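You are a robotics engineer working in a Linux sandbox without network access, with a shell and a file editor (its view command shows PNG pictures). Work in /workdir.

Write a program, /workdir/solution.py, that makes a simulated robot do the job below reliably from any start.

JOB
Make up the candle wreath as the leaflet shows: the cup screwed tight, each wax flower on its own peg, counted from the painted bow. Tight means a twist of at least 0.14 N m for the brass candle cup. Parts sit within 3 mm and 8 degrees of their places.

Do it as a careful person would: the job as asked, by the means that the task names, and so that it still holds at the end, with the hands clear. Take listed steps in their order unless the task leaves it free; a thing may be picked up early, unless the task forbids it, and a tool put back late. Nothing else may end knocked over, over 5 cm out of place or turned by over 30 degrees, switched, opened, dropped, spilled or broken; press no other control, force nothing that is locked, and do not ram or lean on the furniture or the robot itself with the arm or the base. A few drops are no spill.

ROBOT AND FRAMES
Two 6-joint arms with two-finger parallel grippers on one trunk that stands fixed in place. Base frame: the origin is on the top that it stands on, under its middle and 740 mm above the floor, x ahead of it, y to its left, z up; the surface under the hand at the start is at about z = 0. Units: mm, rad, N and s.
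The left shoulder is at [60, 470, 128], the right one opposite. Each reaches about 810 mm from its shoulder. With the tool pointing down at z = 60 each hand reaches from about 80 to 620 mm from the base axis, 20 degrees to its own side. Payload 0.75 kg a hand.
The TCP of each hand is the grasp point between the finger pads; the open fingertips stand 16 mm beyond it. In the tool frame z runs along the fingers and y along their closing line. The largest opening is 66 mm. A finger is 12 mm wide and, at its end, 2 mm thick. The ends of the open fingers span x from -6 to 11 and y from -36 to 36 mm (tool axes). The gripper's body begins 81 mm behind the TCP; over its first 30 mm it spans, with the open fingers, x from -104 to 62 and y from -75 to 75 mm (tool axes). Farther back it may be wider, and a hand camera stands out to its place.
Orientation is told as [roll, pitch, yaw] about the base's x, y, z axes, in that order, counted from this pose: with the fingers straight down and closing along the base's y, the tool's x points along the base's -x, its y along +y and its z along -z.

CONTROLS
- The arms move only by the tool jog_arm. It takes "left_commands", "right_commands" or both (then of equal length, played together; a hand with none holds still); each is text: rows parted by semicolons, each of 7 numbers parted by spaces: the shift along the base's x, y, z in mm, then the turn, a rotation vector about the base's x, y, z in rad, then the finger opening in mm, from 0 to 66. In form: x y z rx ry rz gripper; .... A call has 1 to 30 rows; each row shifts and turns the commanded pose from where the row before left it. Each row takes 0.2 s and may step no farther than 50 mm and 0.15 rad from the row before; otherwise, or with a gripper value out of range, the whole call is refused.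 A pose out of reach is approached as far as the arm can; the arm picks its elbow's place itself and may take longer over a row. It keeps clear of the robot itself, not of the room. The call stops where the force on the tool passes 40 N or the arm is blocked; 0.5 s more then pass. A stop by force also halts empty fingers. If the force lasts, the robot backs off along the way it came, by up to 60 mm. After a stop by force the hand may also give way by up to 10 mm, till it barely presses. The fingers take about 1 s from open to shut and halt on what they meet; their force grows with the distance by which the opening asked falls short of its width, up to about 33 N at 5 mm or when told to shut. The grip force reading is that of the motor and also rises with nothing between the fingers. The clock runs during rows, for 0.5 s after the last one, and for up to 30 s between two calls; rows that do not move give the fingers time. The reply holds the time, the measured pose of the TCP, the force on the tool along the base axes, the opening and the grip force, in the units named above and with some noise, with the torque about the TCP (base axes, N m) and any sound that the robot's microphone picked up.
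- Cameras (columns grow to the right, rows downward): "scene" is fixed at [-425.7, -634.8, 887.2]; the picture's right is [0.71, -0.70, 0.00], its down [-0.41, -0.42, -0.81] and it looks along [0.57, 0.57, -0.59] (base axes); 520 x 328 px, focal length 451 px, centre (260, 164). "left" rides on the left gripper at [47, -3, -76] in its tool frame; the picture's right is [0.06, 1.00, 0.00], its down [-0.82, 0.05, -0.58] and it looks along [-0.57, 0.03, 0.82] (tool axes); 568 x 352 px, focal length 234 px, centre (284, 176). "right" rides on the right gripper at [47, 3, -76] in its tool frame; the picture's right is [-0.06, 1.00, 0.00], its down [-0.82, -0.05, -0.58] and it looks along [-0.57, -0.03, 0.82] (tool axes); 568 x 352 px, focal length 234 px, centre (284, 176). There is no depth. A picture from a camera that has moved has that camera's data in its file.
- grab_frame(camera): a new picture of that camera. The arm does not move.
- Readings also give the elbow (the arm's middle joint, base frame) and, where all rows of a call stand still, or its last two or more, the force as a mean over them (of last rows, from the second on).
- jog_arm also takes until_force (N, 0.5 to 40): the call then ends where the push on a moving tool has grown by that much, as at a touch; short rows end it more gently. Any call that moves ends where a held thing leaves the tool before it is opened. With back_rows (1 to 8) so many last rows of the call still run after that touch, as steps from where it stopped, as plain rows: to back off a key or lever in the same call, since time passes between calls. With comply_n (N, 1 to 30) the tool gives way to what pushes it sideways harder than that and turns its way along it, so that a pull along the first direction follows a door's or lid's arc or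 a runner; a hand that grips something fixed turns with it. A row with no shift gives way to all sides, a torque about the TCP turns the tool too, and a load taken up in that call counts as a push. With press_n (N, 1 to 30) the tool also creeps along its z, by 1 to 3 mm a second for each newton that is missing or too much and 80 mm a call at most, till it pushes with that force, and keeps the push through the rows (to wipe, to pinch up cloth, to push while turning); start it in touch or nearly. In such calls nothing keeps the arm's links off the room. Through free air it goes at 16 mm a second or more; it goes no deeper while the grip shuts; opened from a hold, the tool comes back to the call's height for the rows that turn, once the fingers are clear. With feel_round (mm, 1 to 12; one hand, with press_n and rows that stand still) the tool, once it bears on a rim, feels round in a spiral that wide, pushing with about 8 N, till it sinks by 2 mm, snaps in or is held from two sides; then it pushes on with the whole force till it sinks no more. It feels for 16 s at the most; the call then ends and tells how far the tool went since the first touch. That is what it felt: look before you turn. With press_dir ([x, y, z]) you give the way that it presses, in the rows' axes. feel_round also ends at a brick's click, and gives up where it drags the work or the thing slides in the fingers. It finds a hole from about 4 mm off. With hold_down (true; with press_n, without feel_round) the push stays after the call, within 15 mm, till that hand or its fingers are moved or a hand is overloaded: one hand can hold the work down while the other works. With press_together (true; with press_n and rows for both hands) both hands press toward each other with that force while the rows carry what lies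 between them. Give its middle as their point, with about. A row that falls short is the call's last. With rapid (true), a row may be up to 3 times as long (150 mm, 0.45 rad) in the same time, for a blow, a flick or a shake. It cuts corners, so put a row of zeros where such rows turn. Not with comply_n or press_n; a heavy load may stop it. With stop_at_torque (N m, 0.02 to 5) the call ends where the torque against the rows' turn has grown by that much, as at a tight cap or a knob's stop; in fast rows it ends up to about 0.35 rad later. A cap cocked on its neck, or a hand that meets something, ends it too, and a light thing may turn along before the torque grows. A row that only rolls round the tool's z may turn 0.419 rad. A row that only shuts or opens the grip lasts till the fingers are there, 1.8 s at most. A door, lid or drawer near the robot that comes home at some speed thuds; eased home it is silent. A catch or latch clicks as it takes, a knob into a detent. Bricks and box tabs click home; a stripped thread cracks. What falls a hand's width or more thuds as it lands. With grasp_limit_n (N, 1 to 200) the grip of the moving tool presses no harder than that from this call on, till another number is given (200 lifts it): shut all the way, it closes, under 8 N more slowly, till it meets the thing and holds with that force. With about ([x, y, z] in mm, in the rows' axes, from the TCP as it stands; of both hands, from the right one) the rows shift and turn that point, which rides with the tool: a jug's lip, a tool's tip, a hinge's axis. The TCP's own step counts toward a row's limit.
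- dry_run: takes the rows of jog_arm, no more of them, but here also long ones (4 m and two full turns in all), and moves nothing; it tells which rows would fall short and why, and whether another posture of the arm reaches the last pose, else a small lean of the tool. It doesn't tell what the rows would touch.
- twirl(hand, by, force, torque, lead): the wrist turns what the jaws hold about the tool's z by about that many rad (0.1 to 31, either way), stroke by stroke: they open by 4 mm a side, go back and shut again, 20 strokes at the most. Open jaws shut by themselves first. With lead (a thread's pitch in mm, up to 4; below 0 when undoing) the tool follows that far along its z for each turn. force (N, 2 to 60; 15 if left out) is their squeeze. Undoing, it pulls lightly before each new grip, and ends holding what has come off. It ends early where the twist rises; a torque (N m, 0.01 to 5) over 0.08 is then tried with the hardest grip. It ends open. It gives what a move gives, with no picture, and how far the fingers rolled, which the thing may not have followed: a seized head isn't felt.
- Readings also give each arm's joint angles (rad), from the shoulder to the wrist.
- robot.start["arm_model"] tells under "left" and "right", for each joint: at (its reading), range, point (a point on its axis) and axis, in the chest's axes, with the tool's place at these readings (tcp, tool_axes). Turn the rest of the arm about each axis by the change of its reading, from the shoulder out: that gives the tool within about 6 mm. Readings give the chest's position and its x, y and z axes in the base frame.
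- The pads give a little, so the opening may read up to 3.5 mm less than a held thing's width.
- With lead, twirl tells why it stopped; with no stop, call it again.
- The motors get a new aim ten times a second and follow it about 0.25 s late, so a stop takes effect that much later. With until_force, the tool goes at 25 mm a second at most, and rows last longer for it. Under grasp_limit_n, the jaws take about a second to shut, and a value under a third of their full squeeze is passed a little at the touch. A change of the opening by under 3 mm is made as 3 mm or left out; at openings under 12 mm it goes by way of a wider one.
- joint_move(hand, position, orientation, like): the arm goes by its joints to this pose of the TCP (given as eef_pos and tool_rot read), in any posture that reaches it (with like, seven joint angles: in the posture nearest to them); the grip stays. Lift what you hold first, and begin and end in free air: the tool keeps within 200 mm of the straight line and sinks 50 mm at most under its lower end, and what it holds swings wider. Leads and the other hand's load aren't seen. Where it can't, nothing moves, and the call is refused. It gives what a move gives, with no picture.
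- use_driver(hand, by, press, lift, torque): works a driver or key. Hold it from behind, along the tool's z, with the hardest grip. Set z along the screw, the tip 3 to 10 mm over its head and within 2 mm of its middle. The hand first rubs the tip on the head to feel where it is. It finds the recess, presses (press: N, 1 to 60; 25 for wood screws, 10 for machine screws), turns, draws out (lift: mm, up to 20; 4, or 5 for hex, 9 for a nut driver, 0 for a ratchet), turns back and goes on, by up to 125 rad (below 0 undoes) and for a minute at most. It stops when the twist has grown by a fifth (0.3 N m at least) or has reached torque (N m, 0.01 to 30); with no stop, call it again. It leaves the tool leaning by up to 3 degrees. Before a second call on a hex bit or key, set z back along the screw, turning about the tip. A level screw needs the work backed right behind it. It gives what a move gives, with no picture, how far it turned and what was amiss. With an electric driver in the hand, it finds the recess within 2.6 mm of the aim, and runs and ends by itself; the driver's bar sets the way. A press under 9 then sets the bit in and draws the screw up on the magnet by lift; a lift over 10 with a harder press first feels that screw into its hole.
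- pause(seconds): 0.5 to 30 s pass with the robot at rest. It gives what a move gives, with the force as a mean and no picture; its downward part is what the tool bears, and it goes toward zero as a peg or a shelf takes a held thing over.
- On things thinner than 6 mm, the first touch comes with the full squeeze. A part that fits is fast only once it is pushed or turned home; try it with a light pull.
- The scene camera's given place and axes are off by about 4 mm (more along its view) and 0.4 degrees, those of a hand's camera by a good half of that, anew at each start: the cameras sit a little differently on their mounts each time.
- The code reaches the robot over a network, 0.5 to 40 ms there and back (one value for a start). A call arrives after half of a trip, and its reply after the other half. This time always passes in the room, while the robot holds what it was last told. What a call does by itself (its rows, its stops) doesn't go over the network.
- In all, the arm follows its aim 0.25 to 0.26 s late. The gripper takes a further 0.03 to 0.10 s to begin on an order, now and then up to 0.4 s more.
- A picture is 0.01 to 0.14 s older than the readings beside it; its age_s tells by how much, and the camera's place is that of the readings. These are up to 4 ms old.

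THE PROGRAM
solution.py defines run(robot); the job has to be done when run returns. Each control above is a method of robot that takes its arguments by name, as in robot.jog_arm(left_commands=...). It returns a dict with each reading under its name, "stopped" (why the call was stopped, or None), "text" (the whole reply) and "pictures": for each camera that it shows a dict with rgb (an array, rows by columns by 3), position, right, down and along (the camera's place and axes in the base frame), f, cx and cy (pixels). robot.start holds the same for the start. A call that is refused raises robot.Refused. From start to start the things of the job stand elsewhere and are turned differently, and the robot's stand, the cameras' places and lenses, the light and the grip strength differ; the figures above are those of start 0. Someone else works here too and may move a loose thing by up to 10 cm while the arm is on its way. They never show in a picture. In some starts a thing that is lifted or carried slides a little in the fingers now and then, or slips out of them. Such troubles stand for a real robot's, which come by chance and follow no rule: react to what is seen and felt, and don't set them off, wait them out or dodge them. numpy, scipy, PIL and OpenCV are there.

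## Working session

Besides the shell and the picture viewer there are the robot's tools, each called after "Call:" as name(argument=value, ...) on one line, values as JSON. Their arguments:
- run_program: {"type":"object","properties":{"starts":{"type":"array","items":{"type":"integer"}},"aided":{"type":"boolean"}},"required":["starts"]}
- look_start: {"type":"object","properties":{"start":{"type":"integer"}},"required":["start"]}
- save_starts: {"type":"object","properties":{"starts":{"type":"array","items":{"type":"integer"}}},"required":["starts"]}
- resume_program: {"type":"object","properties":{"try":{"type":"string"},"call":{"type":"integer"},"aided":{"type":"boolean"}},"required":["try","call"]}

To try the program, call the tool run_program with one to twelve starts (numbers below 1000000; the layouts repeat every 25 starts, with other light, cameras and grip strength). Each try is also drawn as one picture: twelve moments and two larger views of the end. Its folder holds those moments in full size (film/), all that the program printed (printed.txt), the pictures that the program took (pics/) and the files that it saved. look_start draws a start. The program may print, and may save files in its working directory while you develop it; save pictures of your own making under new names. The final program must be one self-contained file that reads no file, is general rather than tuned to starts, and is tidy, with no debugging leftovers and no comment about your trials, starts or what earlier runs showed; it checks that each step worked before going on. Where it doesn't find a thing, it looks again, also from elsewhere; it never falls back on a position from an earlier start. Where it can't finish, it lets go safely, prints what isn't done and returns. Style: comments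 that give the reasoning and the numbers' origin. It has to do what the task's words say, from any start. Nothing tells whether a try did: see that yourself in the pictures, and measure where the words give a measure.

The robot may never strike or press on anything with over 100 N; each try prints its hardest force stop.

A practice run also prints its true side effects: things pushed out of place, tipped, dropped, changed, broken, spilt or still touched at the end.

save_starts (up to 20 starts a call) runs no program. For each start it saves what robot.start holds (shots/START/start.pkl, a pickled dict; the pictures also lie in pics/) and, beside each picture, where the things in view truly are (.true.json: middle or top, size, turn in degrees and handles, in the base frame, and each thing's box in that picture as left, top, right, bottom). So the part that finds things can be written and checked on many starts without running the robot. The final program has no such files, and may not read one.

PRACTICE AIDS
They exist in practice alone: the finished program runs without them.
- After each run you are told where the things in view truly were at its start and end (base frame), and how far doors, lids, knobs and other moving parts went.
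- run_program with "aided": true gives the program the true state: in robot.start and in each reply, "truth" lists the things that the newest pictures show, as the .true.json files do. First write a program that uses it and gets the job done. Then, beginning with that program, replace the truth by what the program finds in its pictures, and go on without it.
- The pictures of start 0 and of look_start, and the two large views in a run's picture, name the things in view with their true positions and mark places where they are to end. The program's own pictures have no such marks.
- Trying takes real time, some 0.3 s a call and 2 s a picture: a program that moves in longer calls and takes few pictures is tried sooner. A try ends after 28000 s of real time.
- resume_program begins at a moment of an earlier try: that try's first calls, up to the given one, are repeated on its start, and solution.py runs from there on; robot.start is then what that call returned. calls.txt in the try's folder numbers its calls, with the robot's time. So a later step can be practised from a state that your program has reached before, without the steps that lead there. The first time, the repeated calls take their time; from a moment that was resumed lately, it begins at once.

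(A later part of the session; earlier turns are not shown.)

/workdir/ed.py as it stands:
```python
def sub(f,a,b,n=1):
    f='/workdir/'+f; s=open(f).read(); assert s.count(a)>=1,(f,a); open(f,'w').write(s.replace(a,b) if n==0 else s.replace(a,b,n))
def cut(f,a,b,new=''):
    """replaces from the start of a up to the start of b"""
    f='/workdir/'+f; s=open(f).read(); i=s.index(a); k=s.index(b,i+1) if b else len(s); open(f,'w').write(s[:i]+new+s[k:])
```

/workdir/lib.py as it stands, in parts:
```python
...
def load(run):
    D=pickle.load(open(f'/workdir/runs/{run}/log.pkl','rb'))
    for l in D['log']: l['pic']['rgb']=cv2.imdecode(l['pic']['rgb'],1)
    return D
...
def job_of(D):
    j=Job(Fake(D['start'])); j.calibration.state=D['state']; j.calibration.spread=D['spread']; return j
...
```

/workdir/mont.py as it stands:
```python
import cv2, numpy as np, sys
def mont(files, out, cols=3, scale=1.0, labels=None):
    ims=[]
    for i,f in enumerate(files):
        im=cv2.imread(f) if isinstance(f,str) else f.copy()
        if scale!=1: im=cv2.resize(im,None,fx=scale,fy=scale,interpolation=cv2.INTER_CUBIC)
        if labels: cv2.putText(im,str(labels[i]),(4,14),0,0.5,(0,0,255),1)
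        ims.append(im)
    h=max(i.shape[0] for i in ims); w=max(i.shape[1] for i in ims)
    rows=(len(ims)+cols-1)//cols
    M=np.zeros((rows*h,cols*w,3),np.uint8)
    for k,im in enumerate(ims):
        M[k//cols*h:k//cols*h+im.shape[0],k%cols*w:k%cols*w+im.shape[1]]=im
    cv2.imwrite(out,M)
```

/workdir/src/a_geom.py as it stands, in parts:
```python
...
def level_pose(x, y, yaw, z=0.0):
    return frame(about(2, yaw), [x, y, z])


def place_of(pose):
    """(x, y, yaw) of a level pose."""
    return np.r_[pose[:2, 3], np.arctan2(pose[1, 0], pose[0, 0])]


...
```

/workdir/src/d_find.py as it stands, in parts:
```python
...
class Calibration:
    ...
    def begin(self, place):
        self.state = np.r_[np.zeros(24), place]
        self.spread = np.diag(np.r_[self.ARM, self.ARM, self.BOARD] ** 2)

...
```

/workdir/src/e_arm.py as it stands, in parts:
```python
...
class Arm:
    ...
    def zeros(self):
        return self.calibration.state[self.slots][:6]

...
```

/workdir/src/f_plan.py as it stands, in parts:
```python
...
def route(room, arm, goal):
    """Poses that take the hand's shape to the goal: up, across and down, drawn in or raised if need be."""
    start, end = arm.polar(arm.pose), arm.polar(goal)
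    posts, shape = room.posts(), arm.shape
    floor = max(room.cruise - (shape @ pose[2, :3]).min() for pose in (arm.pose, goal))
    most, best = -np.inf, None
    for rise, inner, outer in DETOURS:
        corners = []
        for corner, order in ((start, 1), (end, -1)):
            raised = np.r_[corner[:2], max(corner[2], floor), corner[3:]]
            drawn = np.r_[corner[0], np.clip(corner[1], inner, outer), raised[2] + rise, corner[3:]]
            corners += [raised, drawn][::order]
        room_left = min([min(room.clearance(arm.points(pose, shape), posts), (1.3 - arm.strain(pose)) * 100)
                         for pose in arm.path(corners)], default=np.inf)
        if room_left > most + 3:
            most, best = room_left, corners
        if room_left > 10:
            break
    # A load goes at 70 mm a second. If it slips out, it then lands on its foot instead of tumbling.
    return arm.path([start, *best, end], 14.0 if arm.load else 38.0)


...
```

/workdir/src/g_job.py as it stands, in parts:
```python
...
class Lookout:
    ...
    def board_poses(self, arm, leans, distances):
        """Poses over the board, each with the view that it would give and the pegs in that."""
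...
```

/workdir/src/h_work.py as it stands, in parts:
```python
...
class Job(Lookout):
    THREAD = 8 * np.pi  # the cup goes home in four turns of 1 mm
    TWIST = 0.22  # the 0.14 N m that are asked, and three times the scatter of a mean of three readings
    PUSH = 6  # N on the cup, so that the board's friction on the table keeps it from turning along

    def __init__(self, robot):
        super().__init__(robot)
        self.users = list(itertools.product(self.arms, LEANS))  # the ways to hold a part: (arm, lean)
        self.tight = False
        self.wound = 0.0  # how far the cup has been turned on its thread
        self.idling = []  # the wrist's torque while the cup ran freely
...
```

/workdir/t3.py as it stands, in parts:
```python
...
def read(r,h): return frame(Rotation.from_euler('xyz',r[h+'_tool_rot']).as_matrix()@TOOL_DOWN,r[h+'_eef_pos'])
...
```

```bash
        parts = sorted((part for part in room.loose if part.kind is kind), key=lambda part: -part.credit)
        if not parts:
            raise Setback(f"no {kind.name} is in sight")
        placing, relay = self.placing_costs(seat)
        plans = [(stance(room, arm, part.foot, kind, lean, part)[0] + min(placing[arm, lean], relay)
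                  + 2 * self.failed.count((seat, (arm, lean))), part, arm, lean)
                 for part in parts[:room.wanted(kind)] for arm, lean in self.users]
        cost, part, arm, lean = min(plans, key=lambda plan: plan[0])
        self.scene = part.foot
        if cost > HOPELESS:
            raise Setback(f"no hand can take the {kind.name} to its seat")
        self.failed.append((seat, (arm, lean)))  # it stays on that list if a setback cuts this short
        self.pick(arm, part, lean, seat)
        self.failed.pop()

    # ---- setting down

    def bring(self, arm, foot, thing, rise):
        """Takes the load over a place so that the camera sees that past it, near the picture's top.
        Returns the view and the yaw."""
        load = arm.load
        cost, yaw = stance(self.room, arm, foot, load.kind, load.planned, thing)
        if cost > HOPELESS:
            raise Setback(f"there is no room to set the {load.kind.name} down")
        target, row = foot, 35
        if thing in (RING_SEAT, CANDLE_SEAT):  # the whole of the cup's mouth has to show
            target, row = self.room.board[:3, 3] + UP * CUP.height, 50
        self.travel(arm, arm.lookout(load.tool_pose(foot, yaw), target, rise, row))
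        return self.look(arm), yaw

    def check_load(self, arm, view):
        """One picture can't tell which way a load has slid, so it is then put aside and taken up anew.
        The garland behind it can fake a slide, so that is believed three times at most."""
        load, free = arm.load, view.free
        foot, view.free = carry(view.tool, load.foot), view.past_fingers
        seen, agreement = measure_part(view, load.kind, foot)
        view.free = free
        if (flat(seen - foot) > 3.5 or agreement < 0.35) and self.setbacks[load.seat] < 3:
            load.tries = 0
            raise Setback(f"the {load.kind.name} has slid in the fingers")

    def sight_seat(self, arm, seat, rise):
        """Measures the seat past the load, from the posture in which that will go down.
        Returns its place, the hand's yaw, and the way from there to where the garland suggests it."""
        room = self.room
        for _ in range(3):
            before = room.foot(seat)
            view, yaw = self.bring(arm, before, seat, rise)
            self.check_load(arm, view)
            place, agreement, _ = find_board(view, room, place_of(room.board), (24, 24, 0))  # half a peg's pitch
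            board = level_pose(*place, BOARD_TOP)
            foot = find_seat(view, board, seat) if agreement > 0.4 else None
            if foot is None:
                break
            room.board = shifted(room.board, foot - before)
            if flat(foot - before) < 6:  # farther off, it is measured again from right over it
                return foot, yaw, carry(board, seat.place) - foot
        raise Setback("the board isn't where it was")

    def set_down(self, arm, foot, yaw, rise, entry):
        """Lowers the load onto a place until it bears. Returns how high its foot is over the place."""
        goal, point = arm.load.tool_pose(foot, yaw), arm.load.foot
        arm.move_over(goal, rise)
        arm.lower(goal, entry + 1, point)  # from there on a correction would drag the work
        arm.bear(3)
        if 2.5 < -arm.miss(goal, point)[2] < entry + 2:  # a part that is a little aside sticks on the chamfer
            arm.bear(8)
        if not arm.holds(arm.load.kind):
            raise Setback(f"the {arm.load.kind.name} has slipped out")
        return -arm.miss(goal, point)[2]

    def seek_cup(self, arm, foot, yaw, lead, height):
        """While the candle is through the ring (23.5 mm up) but on the cup's rim (11.5 mm up), it hops round,
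        first along `lead`, and low enough to take the ring along. Dragged over the rim, it would tip in the
        fingers and jam in the ring. Returns its height."""
        for radius in (3.2, 5.5):  # the chamfers catch it from about 2.5 mm
            for offset in sorted(circle(radius, 0, 7), key=lambda offset: -offset @ lead):
                if CANDLE_SEAT.slack < height < 19:
                    height = self.set_down(arm, foot + offset, yaw, 18, 12.5)
        return height

    def place(self, arm, seat):
        """Where the part bears on a rim instead of going in, it is lifted and tried again, then 2 mm to each side."""
        rise = 45 if seat is CUP_SEAT else LOOK_RISE + 4  # no flowers stand in the cup's way yet
        for offset in [np.zeros(3)] * 2 + ([] if seat is CANDLE_SEAT else list(circle(2.0, 0, 3))):
            foot, yaw, lead = self.sight_seat(arm, seat, rise)
            height = self.set_down(arm, foot + offset, yaw, rise, seat.entry)
            if seat is CANDLE_SEAT:
                height = self.seek_cup(arm, foot, yaw, lead, height)
            if height < -8:  # deeper than the arm's error can explain
                raise Setback("the board isn't where it was")
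            if height < seat.slack:
                break
        else:
            arm.load.tries = 0
            raise Setback(f"the {seat.kind.name} didn't go down onto its seat")
        self.room.fitted.append(seat)
        if seat is CUP_SEAT:
            arm.load, self.wound = None, 0.0
            self.screw(arm, holding=True)
        else:
            arm.let_go(seat.kind.release)

    def put_aside(self, arm, taker):
        """Stands the load on a bare place, where `taker` (arm, lean) can take it up."""
        kind = arm.load.kind
        part = Part(kind, free_spot(self.room, kind, [(arm, arm.load.planned), taker]))
        view, yaw = self.bring(arm, part.foot, part, self.room.cruise)
        self.notice(view)
        if self.room.clearance(part.foot[None], self.room.posts()) < kind.radius + 20:
            raise Setback("the bare place has been taken")
        self.set_down(arm, part.foot, yaw, 50, 0)
        arm.let_go(kind.release)
        self.room.loose.append(part)

    def deliver(self, arm):
        """Takes the load to its seat, or else to where it can be taken there from."""
        load = arm.load
        placing, relay = self.placing_costs(load.seat)
        self.scene = None
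        if load.tries and placing[arm, load.planned] <= relay:
            load.tries -= 1
            self.place(arm, load.seat)
            self.inspect()
        else:
            self.put_aside(arm, min(placing, key=placing.get))

    # ---- screwing

    def regrip(self, arm, roll):
        """Lets go of the cup, winds the wrist back to `roll` over it, and takes it again where it now stands."""
        foot = self.room.board[:3, 3] + UP * CUP_SEAT.place[2] * max(0.0, 1 - self.wound / self.THREAD)
        yaw = arm.heading(foot) - roll
        grasp = tool_pose(foot + UP * CUP.grip, yaw)
        arm.grip(OPEN)
        if flat(arm.pose[:3, 3] - foot) < 15:
            arm.move(shifted(arm.pose, UP * 30))  # the fingertips then clear the cup's rim by 12 mm
        else:
            self.travel(arm, shifted(grasp, UP * 30))
        arm.move_over(grasp, 30)
        seen, strength = measure_part(self.look(arm), CUP, foot)
        if strength < 0.9:
            raise Setback("the cup isn't where it was")
        self.room.board = shifted(self.room.board, seen - foot)
        self.straddle(arm, CUP, seen, yaw, 0, 30)
        self.shut(arm, CUP)

    def stroke(self, arm):
        """Turns the cup on as far as the wrist goes. True if it meets resistance before that."""
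        while (left := STROKE - arm.joints[5]) > 0.1:
            step = 0.145 if self.wound < self.THREAD - np.pi else 0.06  # the stop comes late, so slowly at the end
            before = arm.joints[5]
            try:
                arm.jog([arm.roll(step)] * min(18, round(left / step)),
                        press_n=self.PUSH, press_dir=[0, 0, -1], stop_at_torque=0.08)  # twice the reading's scatter
                self.idling.append(arm.twist)
            except Setback:
                return True
            finally:
                self.wound += arm.joints[5] - before
        return False

    def tighten(self, arm):
        """Turns on in small steps until the twist beyond the joint's friction is enough. True if it got there."""
        twists, friction = [], np.median(self.idling or [0.1])
        arm.press(self.PUSH, 6, hold_down=True)
        for _ in range(20):
            arm.press(self.PUSH, 4, arm.roll(0.025), hold_down=True)  # about 0.015 N m more each time
            twists.append(arm.twist - friction)
            if len(twists) > 2 and np.mean(twists[-3:]) > self.TWIST:
                return arm.pose[2, 3] > BOARD_TOP + 18  # fingertips that rub on the board would add to the twist
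        return False

    def screw(self, arm, holding):
        """Five strokes cover the thread. A cup that gets tight a turn early is cocked, not home."""
        for _ in range(8):
            if not holding:
                self.regrip(arm, -STROKE)
            resisted, holding = self.stroke(arm), False
            if resisted:
                self.regrip(arm, -1.0)  # a fresh grip, for the fingers creep down the cup while it turns
                self.tight = self.tighten(arm) and self.wound > self.THREAD - 2 * np.pi
                if self.tight:
                    arm.grip(OPEN)
                    return
        raise Setback("the cup doesn't get tight")

    # ---- checking and going on

    def sits(self, view, seat):
        """False if the view shows that this part isn't on its seat. From this far, 6.5 mm can be told."""
        room, foot = self.room, self.room.foot(seat)
        held_fast = self.tight if seat is CUP_SEAT else seat is RING_SEAT and CANDLE_SEAT in room.fitted
        if held_fast or view.share(seat.kind.outline + foot) < 0.8:
            return True
        seen, agreement = measure_part(view, seat.kind, foot)
        least = 1.15 if seat is RING_SEAT else 0.45  # the bare cup's rims pass for a faint ring
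        return agreement > least and flat(seen - foot) < 6.5

    def inspect(self):
        """Checks the fitted parts. One that views from two sides miss on its seat counts as loose again."""
        room = self.room
        doubted = room.fitted
        for swing in (0.0, 1.5):
            view = self.review(swing)
            doubted = [seat for seat in doubted if not self.sits(view, seat)]
            if not doubted:
                return
        room.fitted = [seat for seat in room.fitted if seat not in doubted]
        if RING_SEAT in doubted:  # it may still lie on the cup, where `notice` doesn't look
            foot, strength = fit_rims(view, RING, room.foot(RING_SEAT), 20.0)
            if strength > 1.15:
                room.loose.append(Part(RING, foot))
        self.notice(view)
        raise Setback("not on its seat: " + ", ".join(seat.name for seat in doubted))

    def recover(self):
        """After a setback: lets go of what isn't a load, and looks at what has become of things."""
        for arm in self.arms:
            if arm.load and not arm.holds(arm.load.kind):
                arm.load, self.scene = None, arm.pose[:3, 3] * [1, 1, 0]
            if arm.opening == 0 and not arm.load:
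                arm.let_go(arm.width + 12)
        self.inspect()
        if not any(arm.load for arm in self.arms):
            self.search(near=self.scene)
        self.scene = None

    def done(self, seat):
        return seat in self.room.fitted and (self.tight or seat is not CUP_SEAT)

    def next_seat(self):
        """The leaflet's order; of the flowers, those far from the arms first, while there is most room."""
        for stage in ([CUP_SEAT], PEG_SEATS, [RING_SEAT], [CANDLE_SEAT]):
            left = [seat for seat in stage if not self.done(seat)]
            if left:
                return max(left, key=lambda seat: (-self.setbacks[seat], min(
                    flat(self.room.foot(seat) - arm.link.shoulder) for arm in self.arms)))
        return None

    def work(self):
        self.prepare()
        troubled = False
        for _ in range(120):  # twelve parts take 24 steps, or twice that by way of the table
            holder = next((arm for arm in self.arms if arm.load), None)
            seat = holder.load.seat if holder else self.next_seat()
            if seat is None or self.setbacks[seat] > 7:  # by then each swing has been tried twice
                return
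            self.room.swing = (0.0, 0.0, 1.2, -1.2)[self.setbacks[seat] % 4]
            try:
                if troubled:
                    self.recover()
                elif holder:
                    self.deliver(holder)
                elif seat in self.room.fitted:  # the cup, not yet tight
                    placing, _ = self.placing_costs(seat)
                    self.screw(min(placing, key=placing.get)[0], holding=False)
                else:
                    self.fetch(seat)
                troubled = False
            except (Setback, self.robot.Refused) as setback:
                print(f"{seat.name}: {setback}")
                self.setbacks[seat] += 1
                troubled = True

    def finish(self):
        """Stands down whatever is still held, takes the hands away and tells what isn't done."""
        for arm in self.arms:
            for _ in range(3):
                with suppress(Setback, self.robot.Refused):
                    if arm.load and arm.holds(arm.load.kind):
                        self.put_aside(arm, (arm, arm.load.planned))
                    if arm.opening == 0:
                        arm.let_go(arm.width + 12)
                    self.park(arm)
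        undone = [seat.name for seat in SEATS if not self.done(seat)]
        print("Not done: " + "; ".join(undone) if undone else "The wreath is made up.")


def run(robot):
    job = Job(robot)
    try:
        job.work()
    except Exception as trouble:  # whatever it is, the hands still have to let go and clear the work
        print(f"Can't go on: {trouble}")
    job.finish()
EOF
cat src/*.py > solution.py; awk 'length>120{print FILENAME": "FNR": "length}' src/*.py; wc -l solution.py; python3 -m pyflakes solution.py 2>&1 | head; python3 -c "
import ast,re
s=open('solution.py').read(); t=ast.parse(s)
names=[n.name for n in ast.walk(t) if isinstance(n,(ast.FunctionDef,ast.ClassDef))]+[n.id for n in ast.walk(t) if isinstance(n,ast.Name) and isinstance(n.ctx,ast.Store)]+[n.attr for n in ast.walk(t) if isinstance(n,ast.Attribute) and isinstance(n.ctx,ast.Store)]
print([n for n in set(names) if len(re.findall(r'\b'+n+r'\b',s))<2])
import builtins
used={n.id for n in ast.walk(t) if isinstance(n,ast.Name)}; args={a.arg for n in ast.walk(t) if isinstance(n,ast.arguments) for a in n.args+[n.kwarg] if a}
print(used-set(names)-args-set(dir(builtins)))
"
```

```text
1617 solution.py
python3.13: No module named pyflakes
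['run']
{'cv2', 'np', 'suppress', 'setback', 'itertools', 'Rotation', 'trouble', 'cached_property'}
```

```bash
cd /workdir; cat > t52.py <<'EOF'
from lib import *
D=load('035_start211'); j=job_of(D); j.calibration.begin(np.zeros(3))
for y in (-150,-80,0,80,150,220):
    out=[]
    for x in (110,175,250,330,400,450):
        j.room.board=level_pose(x,y,1.0,20); j.room.leaflet=level_pose(max(x+115,440),y,0); j.calibration.begin(place_of(j.room.board))
        out.append('/'.join(str(len(list(j.board_poses(a,(-0.6,-0.3,0,0.3),(210,280,360))))) for a in j.arms))
    print(y,out)
EOF
python3 t52.py
```

```text
-150 ['43/60', '51/60', '45/62', '37/67', '31/59', '29/55']
-80 ['54/71', '66/71', '66/77', '55/73', '50/77', '39/71']
0 ['52/64', '77/74', '79/82', '77/73', '70/73', '59/62']
80 ['53/62', '72/71', '78/71', '72/58', '76/46', '77/39']
150 ['33/49', '55/54', '70/51', '68/39', '80/29', '85/27']
220 ['16/29', '24/35', '34/27', '71/25', '83/25', '82/19']
```

Call:
run_program(starts=[321,322])

```text
start 321: the program ran to its end; ended at 1014 s after 699 calls; force stops 0; side effects: none; picture: runs/039_start321/film.png
truly, at the start (base frame, mm): wreath board middle [260.0, 10.0, 15.0], turned -90.0 degrees; wreath rose middle [81.0, 193.0, 20.0], turned 165.0 degrees; wreath succulent middle [49.0, -268.0, 15.0], turned 12.0 degrees; wreath peony middle [209.0, -275.0, 16.0], turned 78.0 degrees; wreath daisy middle [265.0, 219.0, 10.0], turned -130.0 degrees; wreath succulent middle [328.0, 199.0, 15.0], turned 177.0 degrees; wreath rose middle [458.0, -312.0, 20.0], turned 65.0 degrees; wreath blossom middle [50.0, 111.0, 12.0], turned -108.0 degrees; wreath succulent middle [87.0, -55.0, 15.0], turned -30.0 degrees; wreath peony middle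 [407.0, 76.0, 16.0], turned -8.0 degrees; pillar candle middle [116.0, -337.0, 39.0], turned 23.0 degrees; china drip ring middle [374.0, 347.0, 6.0], turned 18.0 degrees; brass candle cup middle [351.0, -205.0, 13.0], turned -70.0 degrees; candle wreath leaflet middle [551.0, 12.0, 133.0], turned -88.0 degrees; tall upright middle [365.0, -587.0, 107.0], turned -90.0 degrees; short upright middle [315.0, -587.0, 65.0], turned -90.0 degrees
truly, at the end (base frame, mm): wreath board middle [261.0, 10.0, 15.0], turned -90.0 degrees; wreath rose middle [324.0, 55.0, 40.0], turned -68.0 degrees; wreath succulent middle [240.0, -64.0, 35.0], turned -98.0 degrees; wreath peony middle [287.0, -63.0, 36.0], turned 86.0 degrees; wreath daisy middle [324.0, -35.0, 30.0], turned -10.0 degrees; wreath succulent middle [338.0, 11.0, 35.0], turned -122.0 degrees; wreath rose middle [201.0, -37.0, 40.0], turned 116.0 degrees; wreath blossom middle [286.0, 83.0, 32.0], turned -87.0 degrees; wreath succulent middle [239.0, 84.0, 35.0], turned 33.0 degrees; wreath peony middle [201.0, 57.0, 36.0], turned 4.0 degrees; pillar candle middle [261.0, 10.0, 73.0], turned -51.0 degrees; china drip ring middle [261.0, 10.0, 52.0], turned -27.0 degrees; brass candle cup middle [261.0, 10.0, 33.0], turned 106.0 degrees; tall upright middle [365.0, -587.0, 107.0], turned -90.0 degrees; short upright middle [315.0, -587.0, 65.0], turned -90.0 degrees; tall upright middle [365.0, -643.0, 107.0], turned -90.0 degrees
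cup on the stud: the cup isn't between the fingers
The wreath is made up.

start 322: the program ran to its end; ended at 1003 s after 687 calls; force stops 0; side effects: none; picture: runs/039_start322/film.png
truly, at the start (base frame, mm): wreath board middle [310.0, 60.0, 15.0], turned -90.0 degrees; wreath rose middle [303.0, 234.0, 20.0], turned -124.0 degrees; wreath succulent middle [302.0, -131.0, 15.0], turned 58.0 degrees; wreath peony middle [302.0, -237.0, 16.0], turned -62.0 degrees; wreath daisy middle [126.0, 232.0, 10.0], turned -76.0 degrees; wreath succulent middle [146.0, 300.0, 15.0], turned 116.0 degrees; wreath rose middle [236.0, -118.0, 20.0], turned 17.0 degrees; wreath blossom middle [325.0, 305.0, 12.0], turned 104.0 degrees; wreath succulent middle [463.0, -290.0, 15.0], turned 117.0 degrees; wreath peony middle [403.0, 339.0, 16.0], turned 25.0 degrees; pillar candle middle [453.0, 36.0, 39.0], turned -149.0 degrees; china drip ring middle [200.0, 225.0, 6.0], turned -9.0 degrees; brass candle cup middle [114.0, 70.0, 13.0], turned -147.0 degrees; candle wreath leaflet middle [595.0, 40.0, 133.0], turned -89.0 degrees
truly, at the end (base frame, mm): wreath board middle [311.0, 58.0, 15.0], turned -90.0 degrees; wreath rose middle [251.0, 11.0, 40.0], turned -146.0 degrees; wreath succulent middle [290.0, 132.0, 35.0], turned -174.0 degrees; wreath peony middle [336.0, -15.0, 36.0], turned -46.0 degrees; wreath daisy middle [373.0, 13.0, 30.0], turned -165.0 degrees; wreath succulent middle [388.0, 57.0, 35.0], turned -77.0 degrees; wreath rose middle [374.0, 102.0, 40.0], turned 42.0 degrees; wreath blossom middle [337.0, 130.0, 32.0], turned 85.0 degrees; wreath succulent middle [289.0, -16.0, 35.0], turned 122.0 degrees; wreath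 peony middle [250.0, 105.0, 36.0], turned -15.0 degrees; pillar candle middle [311.0, 58.0, 73.0], turned 46.0 degrees; china drip ring middle [311.0, 57.0, 52.0], turned -8.0 degrees; short upright middle [365.0, -537.0, 65.0], turned -90.0 degrees; tall upright middle [415.0, -593.0, 107.0], turned -90.0 degrees; header sign middle [240.0, -550.0, 31.0], turned -90.0 degrees; short upright middle [365.0, -593.0, 65.0], turned -90.0 degrees
The wreath is made up.
```

```bash
cd /workdir; ls runs/039_start321/pics | grep png | sed -n 12,30p | tr '\n' ' '; grep -n grab runs/039_start321/calls.txt | sed -n 10,24p | cut -c1-100 | tr '\n' ';'
```

```text
031_right.png 033_right.png 036_right.png 038_right.png 043_left.png 046_left.png 048_left.png 051_left.png 056_right.png 058_right.png 061_right.png 063_right.png 066_right.png 084_right.png 087_right.png 089_right.png 092_right.png 094_right.png 096_right.png 25:25 57.9 s grab_frame;27:27 60.9 s grab_frame;29:29 64.9 s grab_frame;33:33 72.1 s grab_frame;35:35 76.0 s grab_frame;37:37 79.8 s grab_frame;39:39 83.8 s grab_frame;43:43 89.5 s grab_frame;45:45 93.6 s grab_frame;47:47 99.4 s grab_frame;49:49 104.4 s grab_frame;51:51 105.6 s grab_frame;67:67 123.2 s grab_frame;69:69 126.5 s grab_frame;71:71 130.0 s grab_frame;
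```

```bash
cd /workdir; python3 -c "
import cv2
from mont import mont
n=['063_right','066_right','084_right','087_right','089_right','092_right']
mont([cv2.imread(f'runs/039_start321/pics/{k}.png') for k in n],'v/a.png',3,0.7,labels=n)"
```

```text
(no output)
```

View /workdir/v/a.png

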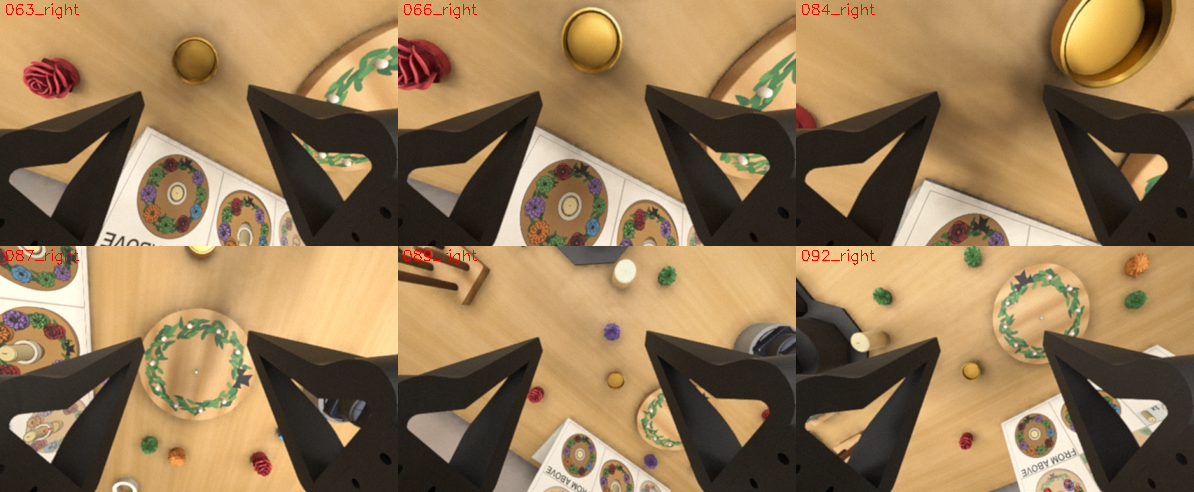

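```bash
cd /workdir; python3 - <<'EOF'
from ed import *
sub('src/f_plan.py',"# A load goes at 70 mm a second. If it slips out, it then lands on its foot instead of tumbling.","# A load is carried gently, at 70 mm a second: one that slips out at speed tumbles as it lands.")
sub('src/h_work.py',"# the 0.14 N m that are asked, and three times the scatter of a mean of three readings","# the 0.14 N m that are asked, and twice the 0.04 N m by which the torque's reading scatters")
sub('src/h_work.py','"""Turns on in small steps until the twist beyond the joint\'s friction is enough. True if it got there."""','"""Turns on in small steps until the twist beyond the joint\'s friction, as the mean\n        of three readings in a row, is enough. True if it got there."""')
EOF
cat src/*.py > solution.py; cp solution.py old/final_a.py; python3 -c "import ast;ast.parse(open('solution.py').read())"
```

```text
(no output)
```

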